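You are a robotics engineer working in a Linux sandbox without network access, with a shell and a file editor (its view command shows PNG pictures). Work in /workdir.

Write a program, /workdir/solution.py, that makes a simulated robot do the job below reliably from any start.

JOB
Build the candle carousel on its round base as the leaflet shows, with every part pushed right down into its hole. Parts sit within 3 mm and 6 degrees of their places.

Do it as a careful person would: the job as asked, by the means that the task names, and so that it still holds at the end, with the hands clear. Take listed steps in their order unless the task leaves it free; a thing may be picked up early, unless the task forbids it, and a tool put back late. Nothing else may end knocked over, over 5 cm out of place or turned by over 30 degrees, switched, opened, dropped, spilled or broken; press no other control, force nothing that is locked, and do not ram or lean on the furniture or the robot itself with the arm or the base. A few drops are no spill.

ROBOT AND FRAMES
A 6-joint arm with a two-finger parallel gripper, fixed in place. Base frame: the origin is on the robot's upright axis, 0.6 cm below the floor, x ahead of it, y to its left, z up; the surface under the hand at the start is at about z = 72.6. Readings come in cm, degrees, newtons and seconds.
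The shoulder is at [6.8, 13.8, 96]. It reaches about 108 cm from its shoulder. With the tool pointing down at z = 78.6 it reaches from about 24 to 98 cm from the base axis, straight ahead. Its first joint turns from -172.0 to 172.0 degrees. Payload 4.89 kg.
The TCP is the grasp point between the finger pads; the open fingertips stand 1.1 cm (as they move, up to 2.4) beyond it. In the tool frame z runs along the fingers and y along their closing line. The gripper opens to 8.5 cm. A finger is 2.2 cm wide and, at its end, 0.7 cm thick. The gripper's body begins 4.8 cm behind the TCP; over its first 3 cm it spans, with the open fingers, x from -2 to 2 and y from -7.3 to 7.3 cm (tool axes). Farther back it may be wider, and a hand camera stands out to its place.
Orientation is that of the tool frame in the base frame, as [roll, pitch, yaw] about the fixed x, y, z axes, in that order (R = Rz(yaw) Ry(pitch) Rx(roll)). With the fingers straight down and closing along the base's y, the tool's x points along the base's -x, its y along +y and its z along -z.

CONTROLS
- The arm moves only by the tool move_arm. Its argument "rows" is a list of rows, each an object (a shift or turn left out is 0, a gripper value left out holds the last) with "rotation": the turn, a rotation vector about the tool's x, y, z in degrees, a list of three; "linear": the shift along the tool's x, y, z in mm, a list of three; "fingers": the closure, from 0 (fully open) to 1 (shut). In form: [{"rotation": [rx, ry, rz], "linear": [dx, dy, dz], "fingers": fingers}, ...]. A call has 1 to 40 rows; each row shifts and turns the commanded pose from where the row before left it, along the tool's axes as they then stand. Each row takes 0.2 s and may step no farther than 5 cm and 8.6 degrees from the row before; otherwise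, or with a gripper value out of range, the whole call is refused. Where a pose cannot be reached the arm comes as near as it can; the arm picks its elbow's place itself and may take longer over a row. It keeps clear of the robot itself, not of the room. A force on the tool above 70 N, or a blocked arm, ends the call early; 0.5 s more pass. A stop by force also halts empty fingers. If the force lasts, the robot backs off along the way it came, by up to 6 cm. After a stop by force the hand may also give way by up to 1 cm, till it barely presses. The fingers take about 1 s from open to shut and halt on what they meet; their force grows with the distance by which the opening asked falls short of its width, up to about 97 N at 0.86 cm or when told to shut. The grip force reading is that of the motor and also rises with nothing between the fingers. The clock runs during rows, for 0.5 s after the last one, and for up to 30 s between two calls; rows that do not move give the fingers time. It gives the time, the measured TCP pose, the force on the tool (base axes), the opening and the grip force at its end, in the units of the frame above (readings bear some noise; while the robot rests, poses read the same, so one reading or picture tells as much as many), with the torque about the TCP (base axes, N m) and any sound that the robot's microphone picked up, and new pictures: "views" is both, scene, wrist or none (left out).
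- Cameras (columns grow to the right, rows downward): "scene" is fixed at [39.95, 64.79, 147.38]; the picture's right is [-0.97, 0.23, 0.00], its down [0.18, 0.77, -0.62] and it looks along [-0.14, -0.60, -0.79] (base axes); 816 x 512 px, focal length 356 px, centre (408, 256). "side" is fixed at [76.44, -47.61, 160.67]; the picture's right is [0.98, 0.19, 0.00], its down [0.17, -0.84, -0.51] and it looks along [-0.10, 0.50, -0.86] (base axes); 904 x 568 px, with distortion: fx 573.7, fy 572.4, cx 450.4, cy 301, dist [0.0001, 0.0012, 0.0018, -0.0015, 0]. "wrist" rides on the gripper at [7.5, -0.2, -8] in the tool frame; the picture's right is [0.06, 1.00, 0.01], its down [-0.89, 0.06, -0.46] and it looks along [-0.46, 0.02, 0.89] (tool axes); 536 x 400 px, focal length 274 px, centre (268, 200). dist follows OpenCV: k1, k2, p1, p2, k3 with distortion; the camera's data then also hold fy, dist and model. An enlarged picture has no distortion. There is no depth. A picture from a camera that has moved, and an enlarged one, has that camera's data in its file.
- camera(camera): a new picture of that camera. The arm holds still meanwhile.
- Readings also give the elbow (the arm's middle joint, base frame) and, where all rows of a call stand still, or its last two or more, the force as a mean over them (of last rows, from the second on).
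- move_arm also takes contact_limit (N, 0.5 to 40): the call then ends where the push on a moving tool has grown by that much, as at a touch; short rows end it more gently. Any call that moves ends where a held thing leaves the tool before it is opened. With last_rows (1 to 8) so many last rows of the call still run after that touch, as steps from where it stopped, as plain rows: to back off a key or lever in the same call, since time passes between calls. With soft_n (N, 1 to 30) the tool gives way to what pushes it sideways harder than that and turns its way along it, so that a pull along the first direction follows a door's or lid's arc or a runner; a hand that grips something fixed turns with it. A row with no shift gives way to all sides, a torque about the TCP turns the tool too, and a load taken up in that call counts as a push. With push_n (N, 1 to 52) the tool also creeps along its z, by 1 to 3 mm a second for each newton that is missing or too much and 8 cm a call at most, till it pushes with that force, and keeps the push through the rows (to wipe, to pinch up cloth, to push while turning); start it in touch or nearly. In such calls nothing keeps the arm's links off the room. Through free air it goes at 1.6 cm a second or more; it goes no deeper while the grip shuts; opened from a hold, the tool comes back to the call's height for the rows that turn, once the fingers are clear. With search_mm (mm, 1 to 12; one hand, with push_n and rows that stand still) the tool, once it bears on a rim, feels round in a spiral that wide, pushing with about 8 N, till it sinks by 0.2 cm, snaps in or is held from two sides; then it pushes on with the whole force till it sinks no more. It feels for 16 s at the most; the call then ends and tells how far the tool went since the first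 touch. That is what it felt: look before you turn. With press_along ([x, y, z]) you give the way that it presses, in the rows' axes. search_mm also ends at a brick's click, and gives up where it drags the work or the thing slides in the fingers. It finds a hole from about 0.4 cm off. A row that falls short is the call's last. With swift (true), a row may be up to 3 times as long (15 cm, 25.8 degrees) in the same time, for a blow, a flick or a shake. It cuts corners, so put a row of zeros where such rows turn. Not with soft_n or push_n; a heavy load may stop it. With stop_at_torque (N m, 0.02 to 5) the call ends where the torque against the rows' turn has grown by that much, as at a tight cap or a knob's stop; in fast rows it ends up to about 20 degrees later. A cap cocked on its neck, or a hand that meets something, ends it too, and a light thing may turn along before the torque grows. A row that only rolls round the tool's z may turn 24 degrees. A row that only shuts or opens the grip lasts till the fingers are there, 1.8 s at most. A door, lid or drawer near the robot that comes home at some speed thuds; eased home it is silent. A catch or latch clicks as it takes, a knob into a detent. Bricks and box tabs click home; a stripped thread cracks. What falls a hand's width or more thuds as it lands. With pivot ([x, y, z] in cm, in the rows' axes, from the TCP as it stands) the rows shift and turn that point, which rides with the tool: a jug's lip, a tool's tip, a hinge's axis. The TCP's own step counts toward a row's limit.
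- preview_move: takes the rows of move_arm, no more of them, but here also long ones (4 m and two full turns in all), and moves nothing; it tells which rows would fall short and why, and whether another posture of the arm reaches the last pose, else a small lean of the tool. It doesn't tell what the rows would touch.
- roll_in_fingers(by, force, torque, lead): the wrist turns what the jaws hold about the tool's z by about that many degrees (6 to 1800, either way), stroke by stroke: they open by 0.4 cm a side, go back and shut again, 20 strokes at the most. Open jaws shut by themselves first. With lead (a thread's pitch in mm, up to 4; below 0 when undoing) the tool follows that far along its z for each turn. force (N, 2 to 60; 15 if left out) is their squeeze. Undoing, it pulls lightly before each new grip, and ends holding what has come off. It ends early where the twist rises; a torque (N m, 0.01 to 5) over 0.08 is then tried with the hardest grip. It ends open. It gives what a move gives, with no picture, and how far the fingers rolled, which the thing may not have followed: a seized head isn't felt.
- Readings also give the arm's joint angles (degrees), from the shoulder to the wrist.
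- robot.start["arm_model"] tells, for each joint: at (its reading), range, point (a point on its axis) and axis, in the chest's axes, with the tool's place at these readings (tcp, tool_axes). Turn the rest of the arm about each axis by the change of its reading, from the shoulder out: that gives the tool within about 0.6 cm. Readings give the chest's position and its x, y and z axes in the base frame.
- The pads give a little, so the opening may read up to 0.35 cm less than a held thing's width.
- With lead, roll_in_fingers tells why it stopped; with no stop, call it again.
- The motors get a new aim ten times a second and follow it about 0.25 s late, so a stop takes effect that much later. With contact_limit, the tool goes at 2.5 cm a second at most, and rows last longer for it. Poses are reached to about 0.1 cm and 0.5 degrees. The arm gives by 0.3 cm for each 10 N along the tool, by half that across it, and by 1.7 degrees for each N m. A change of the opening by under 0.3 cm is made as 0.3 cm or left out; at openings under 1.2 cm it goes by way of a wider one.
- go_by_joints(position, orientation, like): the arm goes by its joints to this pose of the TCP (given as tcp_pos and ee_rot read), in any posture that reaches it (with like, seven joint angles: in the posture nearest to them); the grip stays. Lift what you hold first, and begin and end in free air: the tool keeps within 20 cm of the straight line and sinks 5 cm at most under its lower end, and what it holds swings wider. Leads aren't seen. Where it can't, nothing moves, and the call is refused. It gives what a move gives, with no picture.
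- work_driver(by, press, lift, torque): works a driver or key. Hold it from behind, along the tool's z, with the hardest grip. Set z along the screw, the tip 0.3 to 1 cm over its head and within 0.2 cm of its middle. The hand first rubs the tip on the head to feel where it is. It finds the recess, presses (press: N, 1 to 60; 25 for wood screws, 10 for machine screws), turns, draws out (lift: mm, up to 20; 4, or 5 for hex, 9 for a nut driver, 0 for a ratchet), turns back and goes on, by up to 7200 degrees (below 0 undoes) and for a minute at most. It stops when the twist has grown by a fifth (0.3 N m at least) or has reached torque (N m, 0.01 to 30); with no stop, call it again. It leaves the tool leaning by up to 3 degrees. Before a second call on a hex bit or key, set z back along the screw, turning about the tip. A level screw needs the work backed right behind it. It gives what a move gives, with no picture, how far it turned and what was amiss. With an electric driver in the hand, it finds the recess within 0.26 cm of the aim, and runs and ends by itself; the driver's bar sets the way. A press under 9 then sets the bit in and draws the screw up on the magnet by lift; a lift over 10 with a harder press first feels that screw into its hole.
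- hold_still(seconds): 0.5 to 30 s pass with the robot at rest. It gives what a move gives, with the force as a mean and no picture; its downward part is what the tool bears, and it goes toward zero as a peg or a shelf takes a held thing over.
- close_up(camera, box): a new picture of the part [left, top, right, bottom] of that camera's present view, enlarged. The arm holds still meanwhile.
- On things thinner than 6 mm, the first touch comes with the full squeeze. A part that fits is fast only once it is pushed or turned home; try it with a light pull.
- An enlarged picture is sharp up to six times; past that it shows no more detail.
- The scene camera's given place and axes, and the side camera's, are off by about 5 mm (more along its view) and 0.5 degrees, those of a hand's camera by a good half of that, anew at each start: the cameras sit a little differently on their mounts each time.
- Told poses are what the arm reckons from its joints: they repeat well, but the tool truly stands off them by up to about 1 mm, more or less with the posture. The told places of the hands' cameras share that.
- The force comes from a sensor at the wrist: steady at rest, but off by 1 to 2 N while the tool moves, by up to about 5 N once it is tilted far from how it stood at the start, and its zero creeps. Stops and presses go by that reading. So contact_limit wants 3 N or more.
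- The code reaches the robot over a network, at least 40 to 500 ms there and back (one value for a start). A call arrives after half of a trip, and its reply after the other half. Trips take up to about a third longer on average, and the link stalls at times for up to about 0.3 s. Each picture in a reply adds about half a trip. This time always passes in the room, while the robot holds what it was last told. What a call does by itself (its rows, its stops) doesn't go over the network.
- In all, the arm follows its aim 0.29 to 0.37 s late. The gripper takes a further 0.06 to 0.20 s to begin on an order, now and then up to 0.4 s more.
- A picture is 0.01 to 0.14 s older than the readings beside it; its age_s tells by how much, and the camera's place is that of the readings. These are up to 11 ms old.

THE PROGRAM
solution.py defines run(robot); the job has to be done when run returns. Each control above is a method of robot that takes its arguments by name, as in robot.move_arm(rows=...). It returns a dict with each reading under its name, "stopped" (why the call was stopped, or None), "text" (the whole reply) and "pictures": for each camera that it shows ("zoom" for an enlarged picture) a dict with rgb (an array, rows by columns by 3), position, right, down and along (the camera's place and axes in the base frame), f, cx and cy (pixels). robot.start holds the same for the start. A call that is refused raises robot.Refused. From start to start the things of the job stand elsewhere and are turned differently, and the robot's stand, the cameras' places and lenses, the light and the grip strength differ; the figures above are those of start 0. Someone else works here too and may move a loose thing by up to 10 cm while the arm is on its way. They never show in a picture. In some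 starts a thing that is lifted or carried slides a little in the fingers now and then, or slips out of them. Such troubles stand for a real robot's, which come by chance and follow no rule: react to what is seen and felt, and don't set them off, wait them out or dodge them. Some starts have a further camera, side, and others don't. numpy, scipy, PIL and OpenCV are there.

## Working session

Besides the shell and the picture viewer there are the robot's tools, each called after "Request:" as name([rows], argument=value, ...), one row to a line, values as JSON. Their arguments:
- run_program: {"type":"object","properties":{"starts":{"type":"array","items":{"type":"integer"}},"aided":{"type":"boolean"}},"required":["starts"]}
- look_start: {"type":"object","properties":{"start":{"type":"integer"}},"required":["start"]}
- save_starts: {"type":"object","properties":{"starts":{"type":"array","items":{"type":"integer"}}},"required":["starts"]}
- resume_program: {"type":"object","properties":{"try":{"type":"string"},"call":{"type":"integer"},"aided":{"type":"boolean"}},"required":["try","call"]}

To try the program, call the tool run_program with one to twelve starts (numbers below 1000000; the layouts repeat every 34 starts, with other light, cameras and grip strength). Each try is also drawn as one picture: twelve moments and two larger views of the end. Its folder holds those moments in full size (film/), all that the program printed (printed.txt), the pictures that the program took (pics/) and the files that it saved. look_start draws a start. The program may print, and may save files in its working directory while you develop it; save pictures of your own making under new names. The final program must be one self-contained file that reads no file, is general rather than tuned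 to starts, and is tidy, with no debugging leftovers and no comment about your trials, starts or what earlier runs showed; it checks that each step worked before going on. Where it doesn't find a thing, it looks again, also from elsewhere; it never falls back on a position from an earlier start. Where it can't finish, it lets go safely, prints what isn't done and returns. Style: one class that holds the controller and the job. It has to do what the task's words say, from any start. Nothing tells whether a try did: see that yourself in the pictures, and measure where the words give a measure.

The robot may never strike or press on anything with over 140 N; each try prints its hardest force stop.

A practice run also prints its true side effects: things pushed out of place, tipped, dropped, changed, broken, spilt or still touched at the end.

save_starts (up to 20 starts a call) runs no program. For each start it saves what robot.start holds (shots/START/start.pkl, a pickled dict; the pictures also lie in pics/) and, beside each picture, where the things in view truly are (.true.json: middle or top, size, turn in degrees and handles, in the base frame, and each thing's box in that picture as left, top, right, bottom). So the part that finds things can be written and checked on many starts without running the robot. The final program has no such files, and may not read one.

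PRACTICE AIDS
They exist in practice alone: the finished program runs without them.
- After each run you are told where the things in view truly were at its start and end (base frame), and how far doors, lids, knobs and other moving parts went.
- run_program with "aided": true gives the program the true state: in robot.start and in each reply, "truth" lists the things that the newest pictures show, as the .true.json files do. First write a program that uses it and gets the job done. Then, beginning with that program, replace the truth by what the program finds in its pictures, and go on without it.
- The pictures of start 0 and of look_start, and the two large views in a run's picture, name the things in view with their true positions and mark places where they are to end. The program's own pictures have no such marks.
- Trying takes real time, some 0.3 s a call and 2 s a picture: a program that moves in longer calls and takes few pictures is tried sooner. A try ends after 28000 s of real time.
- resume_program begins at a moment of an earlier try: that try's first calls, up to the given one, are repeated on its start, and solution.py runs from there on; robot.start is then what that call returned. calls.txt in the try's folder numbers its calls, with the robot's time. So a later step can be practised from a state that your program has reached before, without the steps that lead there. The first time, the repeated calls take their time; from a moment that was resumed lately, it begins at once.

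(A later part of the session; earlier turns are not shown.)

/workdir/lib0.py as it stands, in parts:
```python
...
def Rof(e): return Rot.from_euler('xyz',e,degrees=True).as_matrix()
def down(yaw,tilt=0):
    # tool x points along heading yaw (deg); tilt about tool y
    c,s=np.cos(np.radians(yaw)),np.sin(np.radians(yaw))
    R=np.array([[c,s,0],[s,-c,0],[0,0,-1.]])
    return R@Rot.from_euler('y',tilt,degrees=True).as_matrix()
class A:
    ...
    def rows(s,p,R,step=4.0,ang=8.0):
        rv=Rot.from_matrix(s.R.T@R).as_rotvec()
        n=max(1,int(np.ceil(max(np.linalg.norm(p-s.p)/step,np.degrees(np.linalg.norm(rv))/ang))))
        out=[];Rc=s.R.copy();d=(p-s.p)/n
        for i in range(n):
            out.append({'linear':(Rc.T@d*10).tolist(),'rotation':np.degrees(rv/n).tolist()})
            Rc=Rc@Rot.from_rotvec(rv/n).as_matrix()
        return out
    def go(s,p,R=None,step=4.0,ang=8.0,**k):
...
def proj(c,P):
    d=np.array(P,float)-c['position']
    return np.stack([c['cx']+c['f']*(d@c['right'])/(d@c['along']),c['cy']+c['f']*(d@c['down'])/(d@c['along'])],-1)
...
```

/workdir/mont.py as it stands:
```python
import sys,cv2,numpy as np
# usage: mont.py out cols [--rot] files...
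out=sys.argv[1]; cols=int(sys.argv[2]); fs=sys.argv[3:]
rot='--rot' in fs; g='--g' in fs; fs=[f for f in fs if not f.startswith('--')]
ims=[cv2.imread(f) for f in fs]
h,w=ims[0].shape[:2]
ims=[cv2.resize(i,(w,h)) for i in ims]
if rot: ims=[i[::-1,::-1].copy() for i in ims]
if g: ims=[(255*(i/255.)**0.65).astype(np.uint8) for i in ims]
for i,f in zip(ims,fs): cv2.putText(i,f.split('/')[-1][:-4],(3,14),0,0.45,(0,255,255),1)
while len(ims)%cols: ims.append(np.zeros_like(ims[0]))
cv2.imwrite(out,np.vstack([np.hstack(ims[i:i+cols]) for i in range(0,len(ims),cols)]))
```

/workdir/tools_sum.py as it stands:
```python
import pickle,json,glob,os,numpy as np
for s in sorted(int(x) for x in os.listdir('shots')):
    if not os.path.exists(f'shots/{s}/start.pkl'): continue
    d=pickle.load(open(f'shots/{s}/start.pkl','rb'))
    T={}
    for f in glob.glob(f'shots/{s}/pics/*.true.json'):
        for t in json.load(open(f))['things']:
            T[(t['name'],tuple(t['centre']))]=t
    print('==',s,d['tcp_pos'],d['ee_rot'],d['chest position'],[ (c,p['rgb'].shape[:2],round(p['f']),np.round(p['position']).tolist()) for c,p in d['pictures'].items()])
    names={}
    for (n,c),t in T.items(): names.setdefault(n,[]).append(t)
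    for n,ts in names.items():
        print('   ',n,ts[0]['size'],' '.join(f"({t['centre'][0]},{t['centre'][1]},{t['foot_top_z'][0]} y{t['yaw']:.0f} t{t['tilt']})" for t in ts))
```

View /workdir/v/a.png

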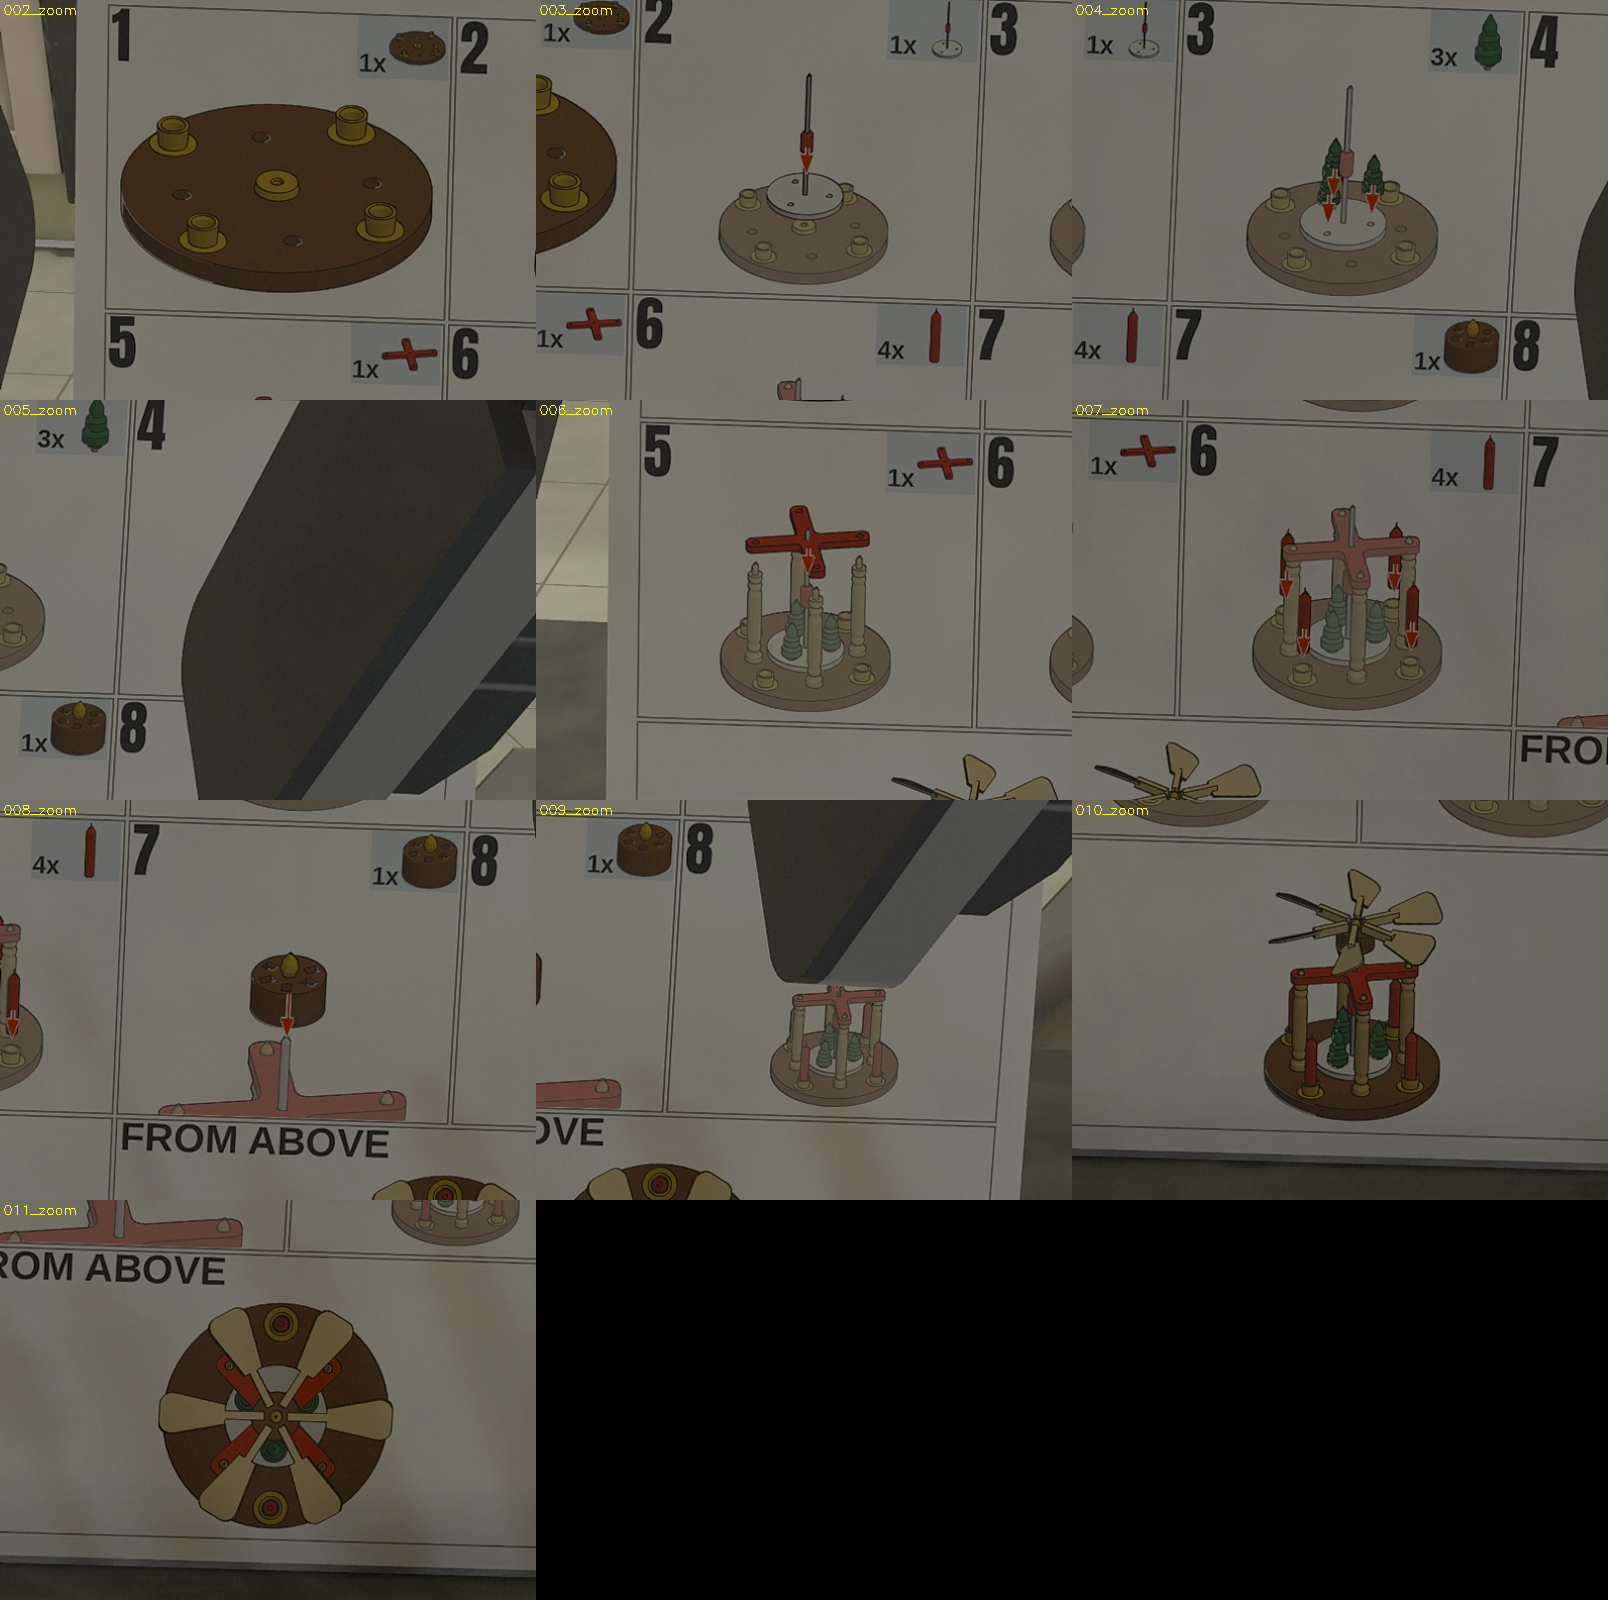

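View /workdir/v/b.png

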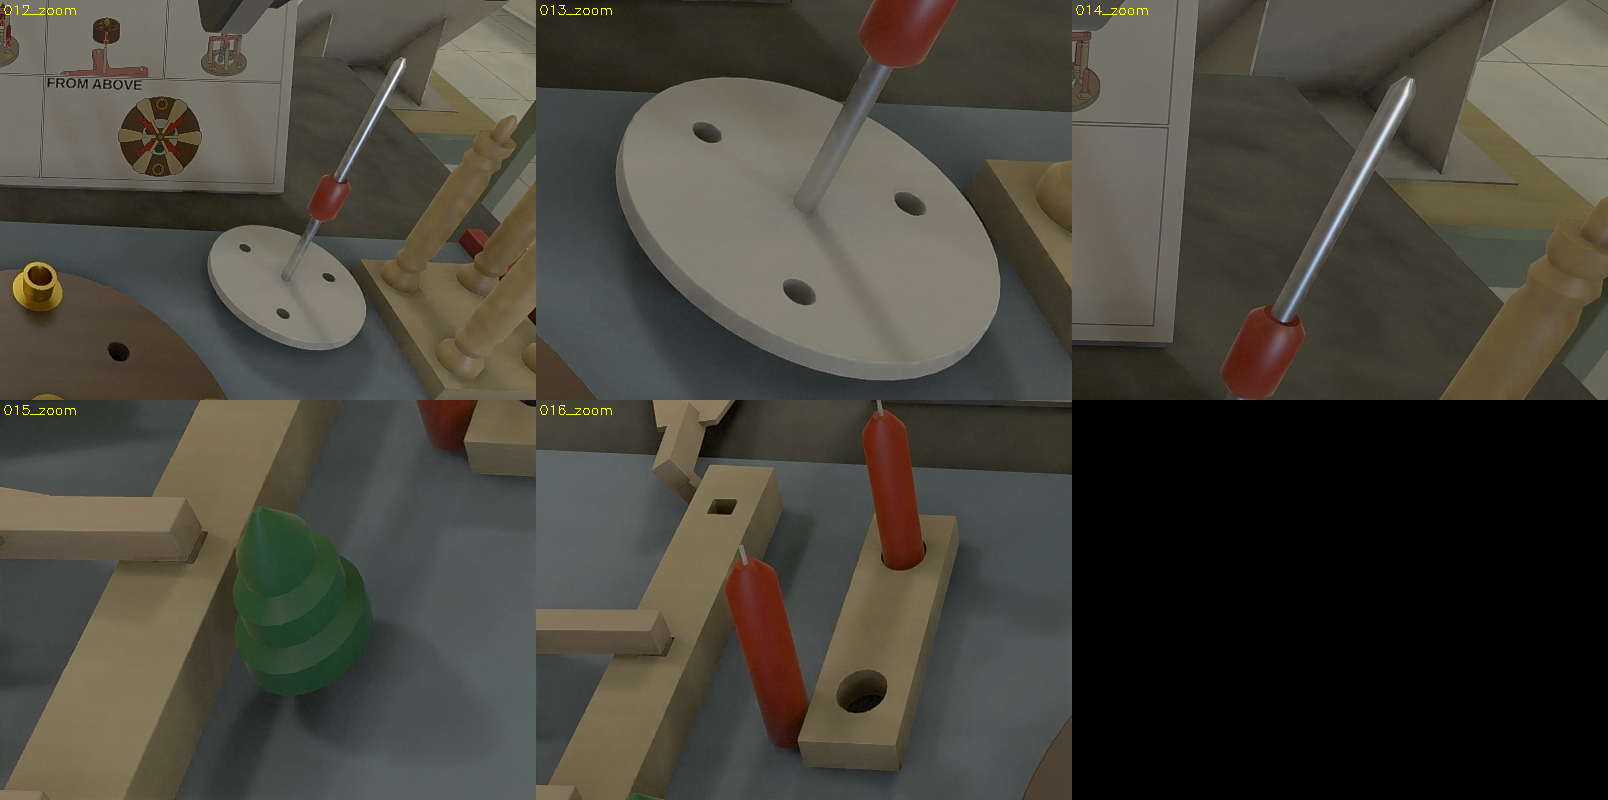

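View /workdir/v/c.png

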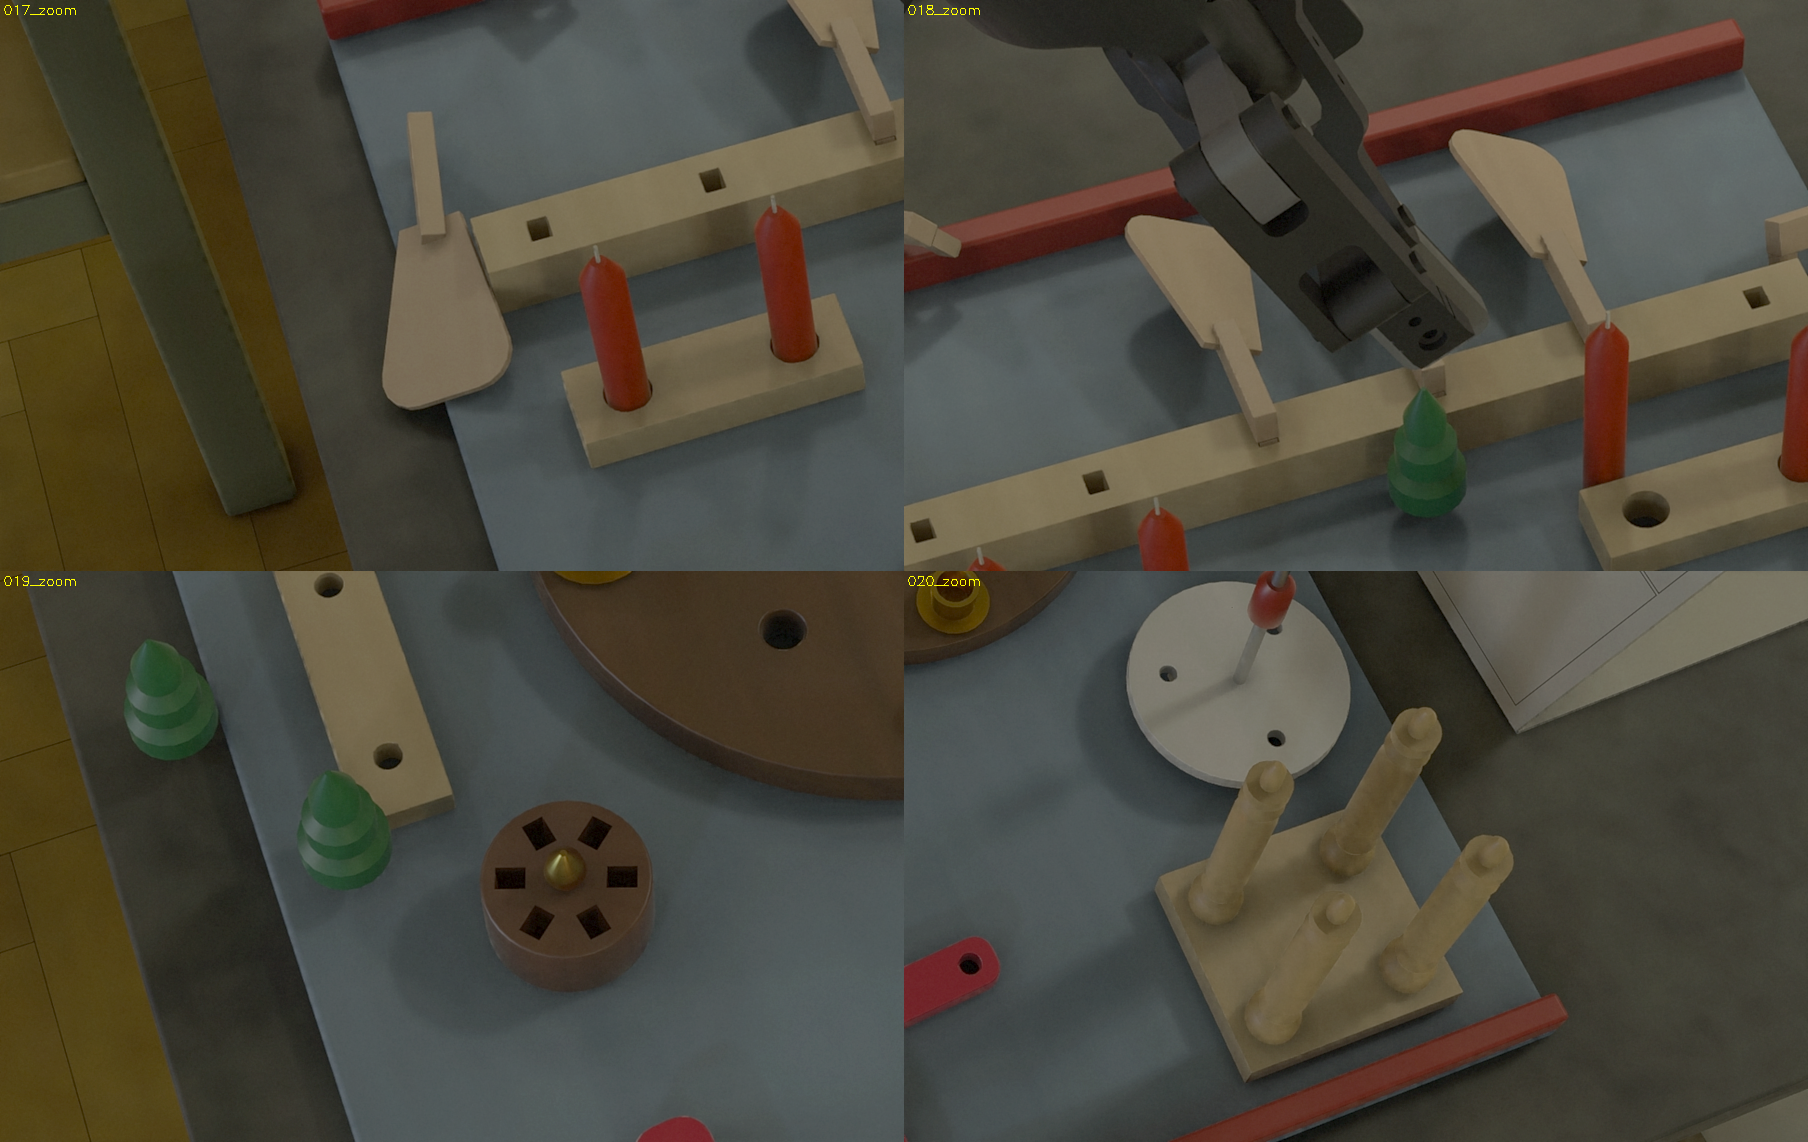

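```bash
cd /workdir; python3 tools_sum.py | grep -A7 -E "== (17|28|29|34|35|50) " | cut -c1-230; python3 mont.py v/a.png 2 --g shots/{17,28,29,31,13,50}/pics/000_side.png
```

```text
== 17 [55.31, -5.93, 100.36] [180.0, 0.0, -180.0] [-0.01, 0.01, 96.0] [('scene', (512, 816), 411, [22.0, 50.0, 131.0]), ('wrist', (400, 536), 250, [47.0, -5.0, 108.0]), ('side', (568, 904), 772, [-36.0, 63.0, 154.0])]
    carousel turntable [9.4, 9.4, 18.9] (97.3,18.0,67.2 y-27 t104)
    small turned tree [2.4, 2.4, 5.7] (33.5,24.9,72.6 y-14 t0) (46.1,18.2,73.4 y62 t0) (57.5,10.5,72.5 y144 t69)
    turned pillar [2.1, 2.1, 15.0] (82.9,2.7,73.7 y54 t0) (87.7,6.2,73.7 y-38 t0) (85.9,-1.5,73.7 y-57 t0) (91.6,-0.1,73.7 y152 t0)
    carousel cross [15.0, 15.0, 0.9] (69.3,-6.2,73.4 y94 t0)
    thin candle [1.3, 1.3, 7.5] (43.0,25.6,73.4 y34 t0) (50.0,25.0,73.4 y-61 t0) (59.9,35.3,73.4 y95 t0) (65.2,36.5,73.4 y131 t0)
    vane hub [4.5, 4.5, 3.9] (59.2,0.1,73.4 y-26 t0)
    wooden vane [9.6, 3.8, 3.0] (36.6,31.4,73.8 y126 t4) (41.0,34.6,73.8 y126 t4)
--
== 28 [32.34, 28.55, 101.61] [-179.9, 0.0, 179.9] [0.01, -0.0, 96.01] [('scene', (512, 816), 391, [5.0, -50.0, 132.0]), ('wrist', (400, 536), 256, [25.0, 29.0, 110.0]), ('side', (568, 904), 586, [57.0, -42.0, 151.0])]
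    carousel turntable [9.9, 9.9, 20.0] (69.8,16.8,72.2 y135 t16)
    small turned tree [2.6, 2.6, 6.1] (33.7,21.9,73.6 y127 t0) (27.2,23.3,72.7 y-54 t0) (42.7,36.2,73.6 y54 t0)
    turned pillar [2.2, 2.2, 15.9] (75.9,10.3,73.9 y27 t0) (80.5,14.5,73.9 y-91 t0) (79.6,6.2,73.9 y120 t0) (84.2,10.5,73.9 y-162 t0)
    carousel cross [15.9, 15.9, 1.0] (64.2,1.2,73.6 y116 t0)
    thin candle [1.4, 1.4, 8.0] (32.3,27.5,73.6 y-75 t0) (36.3,31.2,73.6 y-160 t0) (48.1,41.9,73.6 y-30 t0) (52.1,45.6,73.6 y113 t0)
    vane hub [4.8, 4.8, 4.2] (42.9,8.3,73.6 y-67 t0)
    wooden vane [10.1, 4.1, 3.1] (24.0,35.2,73.9 y132 t4) (28.2,39.1,73.9 y132 t4)
== 29 [46.29, -17.52, 106.78] [-179.9, -0.1, -179.9] [0.01, -0.02, 96.01] [('scene', (512, 816), 311, [22.0, 50.0, 147.0]), ('wrist', (400, 536), 243, [39.0, -18.0, 115.0]), ('side', (568, 904), 599, [-13.0, 51.0, 136.0])]
    carousel turntable [9.7, 9.7, 19.5] (84.6,12.9,73.1 y-143 t0)
    small turned tree [2.5, 2.5, 5.9] (50.9,4.8,70.8 y-54 t104) (41.2,20.1,71.9 y-166 t0) (56.0,34.1,72.8 y-105 t0)
    turned pillar [2.2, 2.2, 15.5] (84.9,3.0,73.1 y-57 t0) (90.1,6.3,73.1 y-69 t0) (87.8,-1.5,73.1 y118 t0) (93.0,1.8,73.1 y-3 t0)
    carousel cross [15.5, 15.5, 1.0] (69.9,-6.5,72.8 y-148 t0)
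    thin candle [1.4, 1.4, 7.8] (45.7,26.6,72.8 y-19 t0) (50.2,29.5,72.8 y166 t0) (63.2,37.9,72.8 y-49 t0) (67.7,40.8,72.8 y176 t0)
    vane hub [4.7, 4.7, 4.1] (58.9,1.3,72.8 y76 t0)
    wooden vane [9.9, 4.0, 3.1] (30.3,38.4,71.2 y-39 t10) (43.7,38.4,73.1 y123 t4)
--
== 34 [54.76, 19.62, 98.86] [180.0, 0.0, -180.0] [-0.01, 0.0, 96.0] [('scene', (512, 816), 420, [5.0, -65.0, 147.0]), ('wrist', (400, 536), 250, [47.0, 19.0, 107.0]), ('side', (568, 904), 582, [67.0, -71.0, 136.0])]
    carousel turntable [9.7, 9.7, 19.4] (87.0,-4.5,73.7 y-84 t0)
    small turned tree [2.5, 2.5, 5.9] (57.7,-10.7,73.4 y-114 t0) (51.7,-7.4,72.6 y-85 t0) (59.4,20.6,73.4 y138 t0)
    turned pillar [2.2, 2.2, 15.5] (87.1,-14.4,73.7 y-59 t0) (92.3,-11.2,73.7 y90 t0) (89.9,-18.9,73.7 y-59 t0) (95.1,-15.8,73.7 y125 t0)
    carousel cross [15.5, 15.5, 1.0] (72.3,-22.8,73.4 y36 t0)
    thin candle [1.4, 1.4, 7.7] (48.7,10.1,73.4 y103 t0) (53.2,12.9,73.4 y-16 t0) (64.7,22.5,73.4 y4 t0) (70.9,23.7,73.4 y76 t0)
    vane hub [4.6, 4.6, 4.1] (63.9,-10.9,73.4 y132 t0)
    wooden vane [9.9, 3.9, 3.0] (41.1,14.1,71.0 y-75 t30) (37.1,27.9,70.3 y153 t37)
== 35 [53.24, -34.77, 105.18] [-180.0, 0.0, -180.0] [0.01, -0.01, 96.0] [('scene', (512, 816), 361, [40.0, 65.0, 147.0]), ('wrist', (400, 536), 278, [45.0, -35.0, 113.0]), ('side', (568, 904), 764, [-64.0, 64.0, 186.0])]
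    carousel turntable [9.7, 9.7, 19.5] (80.9,5.2,73.1 y-173 t0)
    small turned tree [2.5, 2.5, 5.9] (48.5,1.0,72.8 y-1 t0) (34.8,14.4,71.9 y172 t0) (54.2,3.0,72.8 y-124 t0)
    turned pillar [2.2, 2.2, 15.5] (81.7,-4.8,73.1 y71 t0) (86.6,-1.2,73.1 y2 t0) (84.8,-9.1,73.1 y74 t0) (89.8,-5.5,73.1 y-88 t0)
    carousel cross [15.5, 15.5, 1.0] (70.0,-13.4,72.8 y94 t0)
    thin candle [1.4, 1.4, 7.8] (41.3,16.8,72.8 y119 t0) (45.6,19.9,72.8 y-46 t0) (58.2,29.1,72.8 y-177 t0) (62.5,32.2,72.8 y168 t0)
    vane hub [4.7, 4.7, 4.1] (57.5,-3.6,72.8 y110 t0)
    wooden vane [9.9, 4.0, 3.1] (34.0,25.2,73.1 y126 t4) (38.6,28.5,73.1 y126 t4)
--
== 50 [44.9, 2.17, 99.11] [-180.0, 0.0, -179.9] [-0.0, -0.01, 95.99] [('scene', (512, 816), 395, [5.0, 50.0, 146.0]), ('wrist', (400, 536), 266, [37.0, 2.0, 107.0]), ('side', (568, 904), 629, [76.0, -47.0, 136.0])]
    carousel turntable [9.8, 9.8, 19.7] (75.3,29.0,72.7 y-131 t0)
    small turned tree [2.6, 2.6, 6.0] (57.7,50.3,72.4 y106 t0) (26.2,31.8,71.5 y67 t0) (41.3,42.1,72.4 y64 t0)
    turned pillar [2.2, 2.2, 15.7] (78.0,19.3,72.7 y-43 t0) (82.3,23.8,72.7 y93 t0) (81.9,15.6,72.7 y76 t0) (86.2,20.1,72.7 y68 t0)
    carousel cross [15.7, 15.7, 1.0] (67.3,10.2,72.4 y178 t0)
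    thin candle [1.4, 1.4, 7.9] (33.8,33.1,72.4 y13 t0) (37.5,37.1,72.4 y52 t0) (48.3,48.5,72.4 y-11 t0) (53.0,50.1,72.4 y-53 t0)
    vane hub [4.7, 4.7, 4.1] (32.1,27.5,72.4 y-26 t0)
    wooden vane [10.0, 4.0, 3.1] (45.2,14.7,70.0 y-55 t17) (26.0,42.6,71.7 y-86 t7)
```

View /workdir/v/a.png

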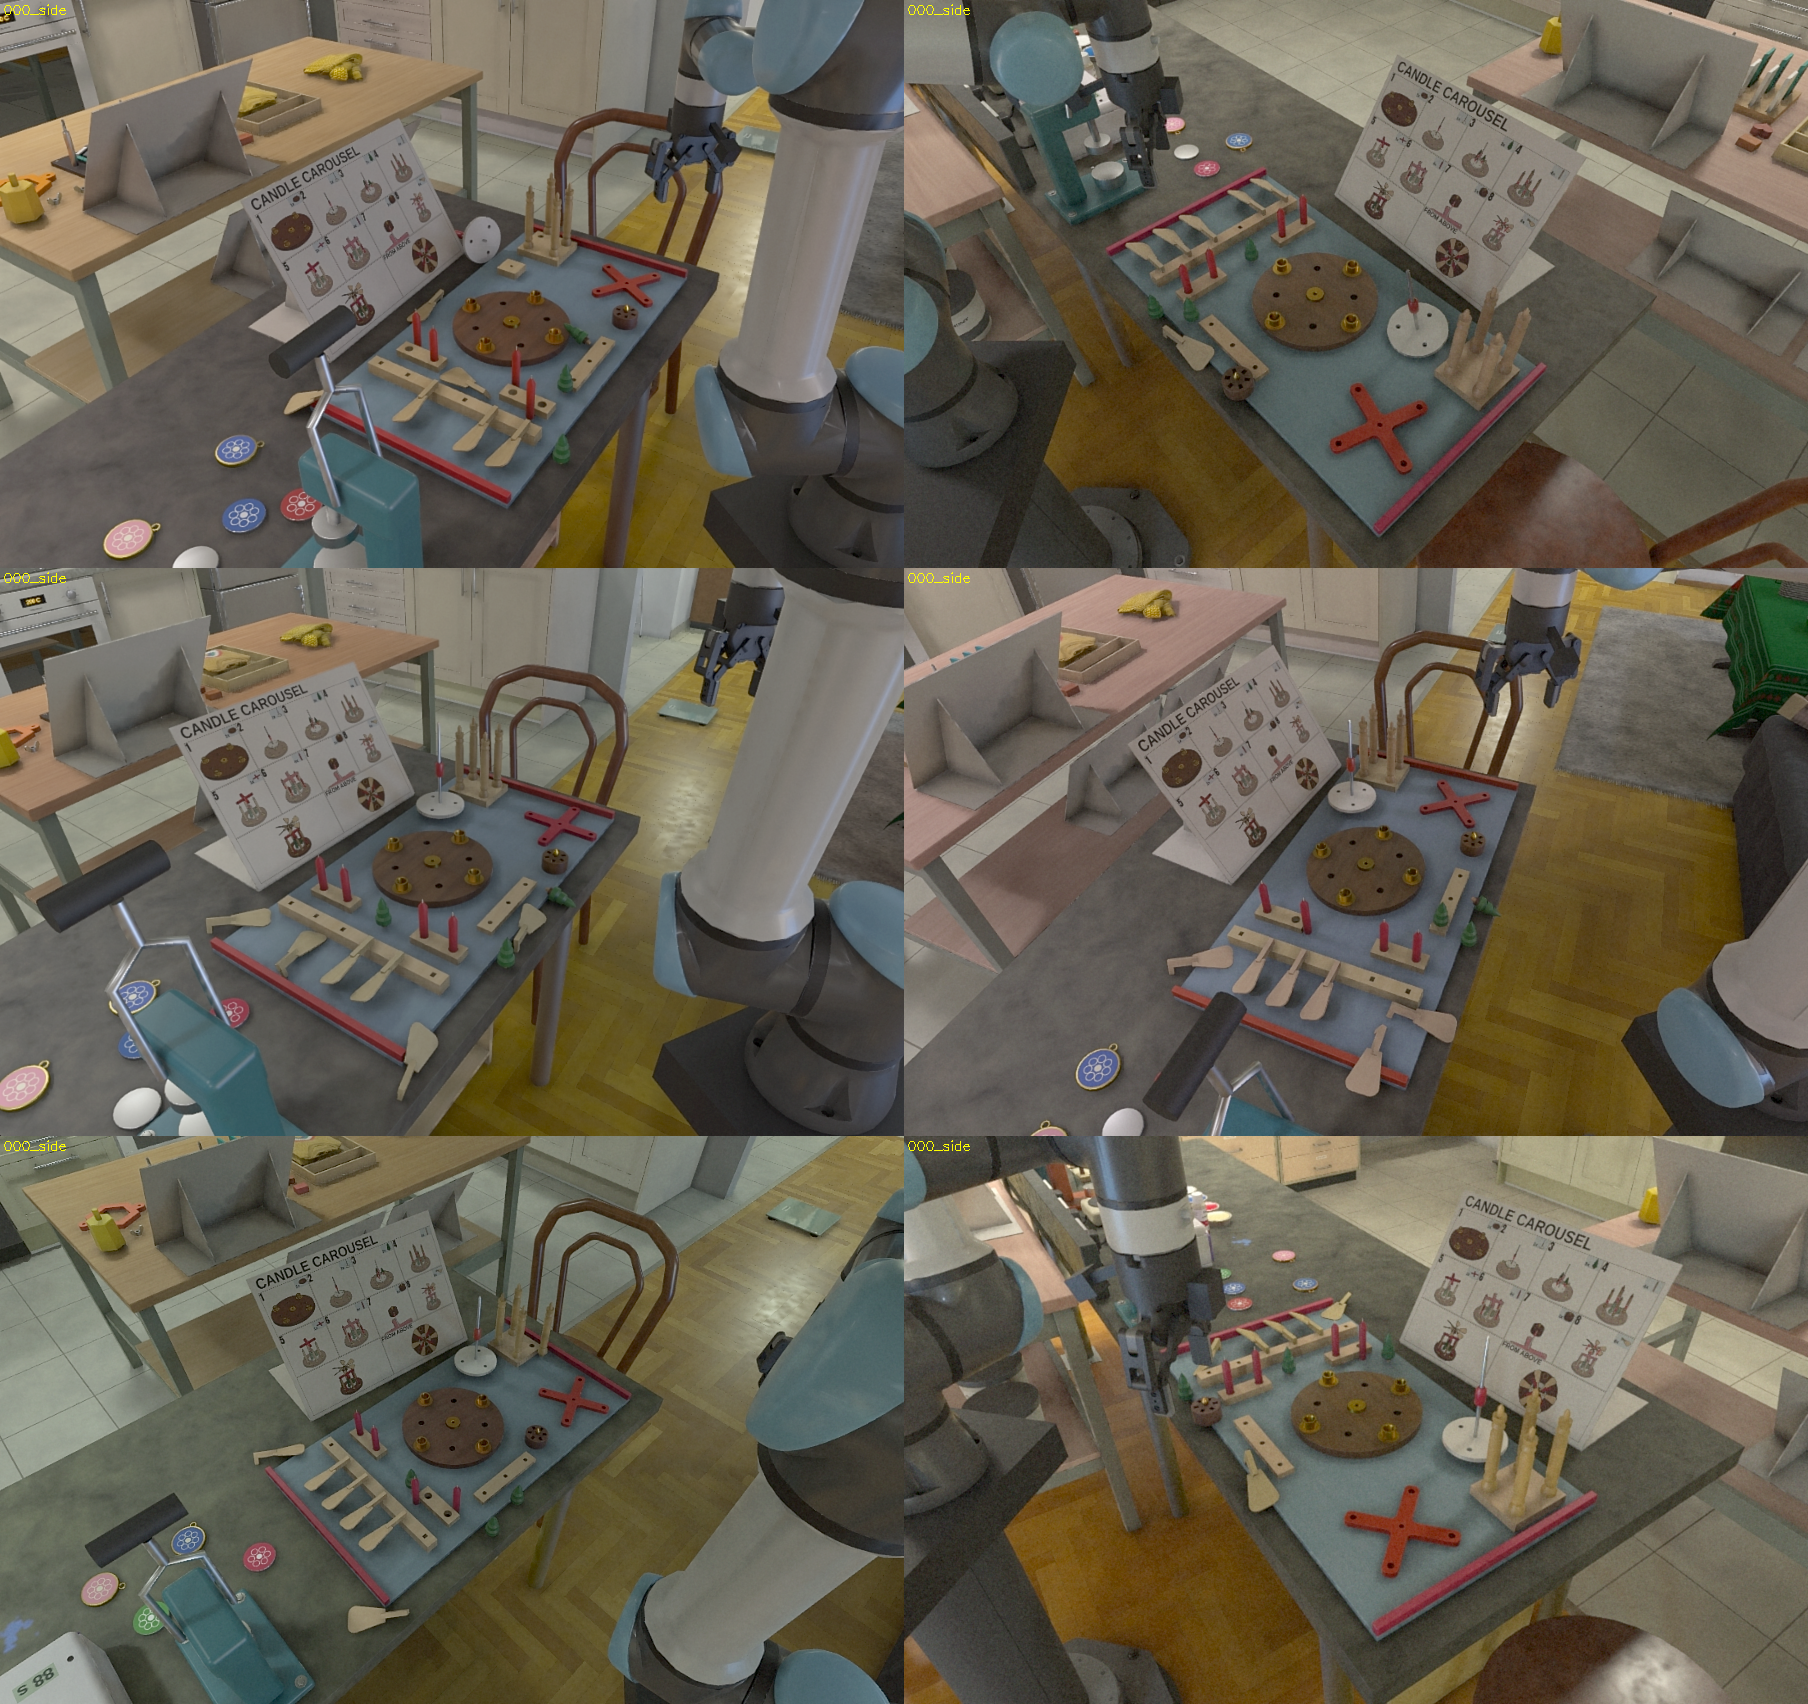

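```bash
cd /workdir; cat >> lib0.py <<'E'
def look_pose(P,dist,yaw,tilt,v=-0.25):
    # tool pose so that the wrist camera sees P at given distance, a bit above the picture centre
    R=down(yaw,tilt)
    al=np.array([-0.46,0,0.89])+v*np.array([-0.89,0,-0.46]); al/=np.linalg.norm(al)
    return np.array(P,float)-R@(np.array([7.5,0,-8])+al*dist),R
def still(a,n=2):
    a.last=a.r.move_arm(rows=[{'linear':[0,0,0]}]*n); return a.last
def wcam(a):
    st=a.r.start; c=st['pictures']['wrist']; R0=Rof(st['ee_rot']); p0=np.array(st['tcp_pos'])
    M=Rof(a.last['ee_rot'])@R0.T; d=dict(c)
    d['position']=M@(c['position']-p0)+a.last['tcp_pos']
    for k in ('right','down','along'): d[k]=M@c[k]
    return d
LOG=[]
def shot(a,P,size,tag,camera='wrist'):
    c=wcam(a) if camera=='wrist' else a.r.start['pictures'][camera]
    u=proj(c,P); d=(np.array(P,float)-c['position'])@c['along']
    H,W=c['rgb'].shape[:2]
    h=min(H,max(size*c['f']/d,H/6)); w=h*W/H
    l=np.clip(u[0]-w/2,0,W-w); t=np.clip(u[1]-h/2,0,H-h)
    r=a.r.close_up(camera=camera,box=[float(l),float(t),float(l+w),float(t+h)])
    LOG.append(dict(tag=tag,pic=r['pictures']['zoom'],camera=camera,truth=r.get('truth'),last={k:v for k,v in a.last.items() if k!='pictures'}))
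    return r
def dump(): pickle.dump(LOG,open('log.pkl','wb'))
E
python3 - <<'E'
import pickle,numpy as np
d=pickle.load(open('/workdir/shots/0/start.pkl','rb'))
def ray(c,u,v): return c['position'],c['along']+c['right']*(u-c['cx'])/c['f']+c['down']*(v-c['cy'])/c['f']
A=0;b=0
for o,r in (ray(d['pictures']['wrist'],225,201),ray(d['pictures']['side'],467,288)):
    r/=np.linalg.norm(r);M=np.eye(3)-np.outer(r,r);A=A+M;b=b+M@o
print(np.linalg.solve(A,b))
E
cat lib0.py > solution.py; cat >> solution.py <<'E'
def run(robot):
    a=A(robot)
    B=np.array([69.3,2.7,75.3])
    for yaw,tilt,dist in [(180,0,30),(120,0,30),(60,0,30),(15,0,30),(90,-25,28),(180,-30,28),(180,30,32),(270,-25,28),(270,0,22),(340,0,30),(270,0,42),(180,0,22)]:
        p,R=look_pose(B,dist,yaw,tilt); a.go(p,R); still(a); r=shot(a,B,23,'base'); shot(a,B,8,'basec')
    print(r.keys(), r['text'])
    s=robot.start['pictures']['side']
    P=np.array([68,-15,115.])
    al=P-s['position']; al/=np.linalg.norm(al)
    z=np.cross(al,s['right']); z/=np.linalg.norm(z); z*=-np.sign(z[2])
    for ang in (90,180,270):
        x=-al; R=np.stack([x,np.cross(z,x),z],1)@Rot.from_euler('z',ang,degrees=True).as_matrix()
        try: print(robot.preview_move(rows=a.rows(P,R,50,90))['text'])
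        except Exception as e: print(e)
    dump()
E
```

```text
[68.95465833  4.50673297 76.47732506]
```

Request:
run_program(starts=[0,34], aided=true)

```text
start 0: the program ran to its end; ended at 47 s after 51 calls; force stops 0; side effects: none; picture: runs/006_start0/film.png
truly, at the start (base frame, cm): carousel turntable middle [87.0, -4.5, 83.5], turned -84.0 degrees; small turned tree middle [57.7, -10.7, 76.4], turned -114.0 degrees; small turned tree middle [51.7, -7.5, 75.5], turned -85.0 degrees; small turned tree middle [59.4, 20.5, 76.4], turned 138.0 degrees; turned pillar middle [87.1, -14.4, 81.5], turned -59.0 degrees; turned pillar middle [92.3, -11.3, 81.5], turned 90.0 degrees; turned pillar middle [89.9, -19.0, 81.5], turned -59.0 degrees; turned pillar middle [95.1, -15.8, 81.5], turned 125.0 degrees; carousel cross middle [72.3, -22.8, 73.9], turned 36.0 degrees; thin candle middle [48.7, 10.1, 77.3], turned 103.0 degrees; thin candle middle [53.2, 12.9, 77.3], turned -16.0 degrees; thin candle middle [64.7, 22.5, 77.3], turned 4.0 degrees; thin candle middle [70.9, 23.7, 77.3], turned 76.0 degrees; vane hub middle [63.9, -10.9, 75.5], turned 132.0 degrees; wooden vane middle [41.2, 14.1, 74.2], turned -69.0 degrees; wooden vane middle [37.4, 27.9, 74.5], turned 159.0 degrees
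truly, at the end (base frame, cm): carousel turntable middle [87.0, -4.5, 83.5], turned -84.0 degrees; small turned tree middle [57.7, -10.7, 76.4], turned -114.0 degrees; small turned tree middle [51.7, -7.5, 75.5], turned -85.0 degrees; small turned tree middle [59.4, 20.5, 76.4], turned 138.0 degrees; turned pillar middle [87.1, -14.4, 81.5], turned -59.0 degrees; turned pillar middle [92.3, -11.3, 81.5], turned 90.0 degrees; turned pillar middle [89.9, -19.0, 81.5], turned -59.0 degrees; turned pillar middle [95.1, -15.8, 81.5], turned 125.0 degrees; carousel cross middle [72.3, -22.8, 73.9], turned 36.0 degrees; thin candle middle [48.7, 10.1, 77.3], turned 103.0 degrees; thin candle middle [53.2, 12.9, 77.3], turned -16.0 degrees; thin candle middle [64.7, 22.5, 77.3], turned 4.0 degrees; thin candle middle [70.9, 23.7, 77.3], turned 76.0 degrees; vane hub middle [63.9, -10.9, 75.5], turned 132.0 degrees; wooden vane middle [41.2, 14.1, 74.2], turned -69.0 degrees; wooden vane middle [37.4, 27.9, 74.5], turned 159.0 degrees
go [69.9  2.7 96.5] [69.91, 2.71, 96.44] [180.0, -0.1, -179.9] [0.4, 0.3, 0.1] None 1.9
go [69.6   2.18 96.5 ] [69.64, 2.23, 96.48] [-179.9, 0.1, 120.1] [0.4, 0.2, -1.0] None 5.7
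go [69.    2.18 96.5 ] [69.03, 2.26, 96.47] [-179.9, 0.1, 60.0] [0.5, -0.1, -0.6] None 9.4
go [68.72  2.54 96.5 ] [68.76, 2.59, 96.48] [-180.0, 0.0, 14.9] [-0.3, -0.1, 0.2] None 12.7
go [69.3   9.87 93.19] [69.28, 9.89, 93.21] [-179.9, 24.7, 90.3] [1.1, 1.2, 0.5] None 16.9
go [60.59  2.7  92.5 ] [60.57, 2.75, 92.52] [-179.8, 30.2, -179.9] [1.4, -0.9, -0.9] None 21.4
go [80.99  2.7  95.27] [81.01, 2.72, 95.25] [180.0, -29.8, 179.9] [-0.2, 1.6, 0.4] None 25.3
go [69.3  -4.47 93.19] [69.26, -4.49, 93.14] [-179.7, 25.1, -89.9] [-1.8, 0.0, -1.5] None 30.0
go [69.3   5.14 88.71] [69.25, 5.15, 88.68] [-179.8, 0.1, -90.1] [0.6, -0.1, 0.2] None 33.0
go [68.74  2.91 96.5 ] [68.71, 2.85, 96.53] [-179.8, -0.2, -20.1] [0.1, -0.7, -1.3] None 36.9
go [ 69.3    0.54 108.17] [69.26, 0.5, 108.22] [-179.7, 0.1, -89.9] [-0.9, -0.3, -0.7] None 40.8
go [71.74  2.7  88.71] [71.7, 2.69, 88.79] [179.9, -0.2, 179.7] [0.4, 0.6, -0.7] None 45.3
dict_keys(['stopped', 'text', '1.36 times; it has an f, cx and cy of its own', 'truth', 'pictures']) 1.36 times; it has an f, cx and cy of its own
every row is in reach
every row is in reach
every row is in reach

start 34: the program ran to its end; ended at 55 s after 51 calls; force stops 0; side effects: none; picture: runs/006_start34/film.png
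truly, at the start (base frame, cm): carousel turntable middle [87.0, -4.5, 83.5], turned -84.0 degrees; small turned tree middle [57.7, -10.7, 76.4], turned -114.0 degrees; small turned tree middle [51.7, -7.4, 75.5], turned -85.0 degrees; small turned tree middle [59.4, 20.6, 76.4], turned 138.0 degrees; turned pillar middle [87.1, -14.4, 81.5], turned -59.0 degrees; turned pillar middle [92.3, -11.2, 81.5], turned 90.0 degrees; turned pillar middle [89.9, -18.9, 81.5], turned -59.0 degrees; turned pillar middle [95.1, -15.8, 81.5], turned 125.0 degrees; carousel cross middle [72.3, -22.8, 73.9], turned 36.0 degrees; thin candle middle [48.7, 10.1, 77.3], turned 103.0 degrees; thin candle middle [53.2, 12.9, 77.3], turned -16.0 degrees; thin candle middle [64.7, 22.5, 77.3], turned 4.0 degrees; thin candle middle [70.9, 23.7, 77.3], turned 76.0 degrees; vane hub middle [63.9, -10.9, 75.5], turned 132.0 degrees; wooden vane middle [41.1, 14.1, 74.1], turned -75.0 degrees; wooden vane middle [37.1, 27.9, 74.4], turned 153.0 degrees
truly, at the end (base frame, cm): carousel turntable middle [87.0, -4.5, 83.5], turned -84.0 degrees; small turned tree middle [57.7, -10.7, 76.4], turned -114.0 degrees; small turned tree middle [51.7, -7.4, 75.5], turned -85.0 degrees; small turned tree middle [59.4, 20.6, 76.4], turned 138.0 degrees; turned pillar middle [87.1, -14.4, 81.5], turned -59.0 degrees; turned pillar middle [92.3, -11.2, 81.5], turned 90.0 degrees; turned pillar middle [89.9, -18.9, 81.5], turned -59.0 degrees; turned pillar middle [95.1, -15.8, 81.5], turned 125.0 degrees; carousel cross middle [72.3, -22.8, 73.9], turned 36.0 degrees; thin candle middle [48.7, 10.1, 77.3], turned 103.0 degrees; thin candle middle [53.2, 12.9, 77.3], turned -16.0 degrees; thin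 candle middle [64.7, 22.5, 77.3], turned 4.0 degrees; thin candle middle [70.9, 23.7, 77.3], turned 76.0 degrees; vane hub middle [63.9, -10.9, 75.5], turned 132.0 degrees; wooden vane middle [41.1, 14.1, 74.1], turned -75.0 degrees; wooden vane middle [37.1, 27.9, 74.4], turned 153.0 degrees
go [69.9  2.7 96.5] [69.91, 2.66, 96.49] [179.9, -0.1, -180.0] [1.0, 0.0, 0.0] None 2.1
go [69.6   2.18 96.5 ] [69.59, 2.2, 96.48] [180.0, 0.0, 120.1] [0.6, -1.0, 0.3] None 6.5
go [69.    2.18 96.5 ] [69.02, 2.21, 96.47] [180.0, 0.0, 60.0] [0.4, -0.4, 0.0] None 10.8
go [68.72  2.54 96.5 ] [68.69, 2.57, 96.51] [-179.9, 0.0, 14.8] [0.3, -0.8, -0.1] None 14.8
go [69.3   9.87 93.19] [69.26, 9.89, 93.18] [180.0, 25.0, 90.1] [1.9, 0.1, 0.6] None 19.6
go [60.59  2.7  92.5 ] [60.5, 2.7, 92.5] [-180.0, 30.1, 179.9] [1.7, -0.6, 2.0] None 24.7
go [80.99  2.7  95.27] [80.94, 2.68, 95.24] [-179.8, -29.8, 179.9] [-0.6, -0.5, -2.8] None 29.2
go [69.3  -4.47 93.19] [69.26, -4.48, 93.22] [-179.7, 25.1, -90.1] [0.1, -1.3, -0.3] None 34.5
go [69.3   5.14 88.71] [69.23, 5.1, 88.73] [179.9, -0.1, -89.9] [0.8, -1.2, 0.5] None 38.2
go [68.74  2.91 96.5 ] [68.64, 2.88, 96.58] [-179.7, -0.2, -20.2] [0.5, -0.9, -0.4] None 42.8
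go [ 69.3    0.54 108.17] [69.21, 0.51, 108.25] [-179.7, 0.2, -90.1] [0.4, -0.6, -0.3] None 47.3
go [71.74  2.7  88.71] [71.68, 2.67, 88.74] [-179.9, -0.2, 179.9] [0.1, -0.9, -0.1] None 52.5
dict_keys(['stopped', 'text', '1.50 times; it has an f, cx and cy of its own', 'truth', 'pictures']) 1.50 times; it has an f, cx and cy of its own
every row is in reach
every row is in reach
would fall short: row 2 (row 2: joint 6 at its end (1 is at the shoulder); short by 3.5 cm and 19.0 degrees; another posture of the arm reaches the last pose)
```

```bash
cd /workdir; ls runs/006_start0; python3 mont.py v/a.png 3 runs/006_start0/pics/0{01,02,09,11,13,17}_zoom.png runs/006_start34/pics/0{01,02,09,11,13,17}_zoom.png
```

```text
calls.txt
film
film.png
log.pkl
pics
printed.txt
solution.py[ WARN:0@0.006] global loadsave.cpp:275 findDecoder imread_('runs/006_start0/pics/001_zoom.png'): can't open/read file: check file path/integrity
[ WARN:0@0.006] global loadsave.cpp:275 findDecoder imread_('runs/006_start0/pics/002_zoom.png'): can't open/read file: check file path/integrity
[ WARN:0@0.012] global loadsave.cpp:275 findDecoder imread_('runs/006_start0/pics/011_zoom.png'): can't open/read file: check file path/integrity
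[ WARN:0@0.022] global loadsave.cpp:275 findDecoder imread_('runs/006_start34/pics/001_zoom.png'): can't open/read file: check file path/integrity
[ WARN:0@0.022] global loadsave.cpp:275 findDecoder imread_('runs/006_start34/pics/002_zoom.png'): can't open/read file: check file path/integrity
[ WARN:0@0.028] global loadsave.cpp:275 findDecoder imread_('runs/006_start34/pics/011_zoom.png'): can't open/read file: check file path/integrity
Traceback (most recent call last):
  File "/workdir/mont.py", line 6, in <module>
    h,w=ims[0].shape[:2]
        ^^^^^^^^^^^^
AttributeError: 'NoneType' object has no attribute 'shape'
```

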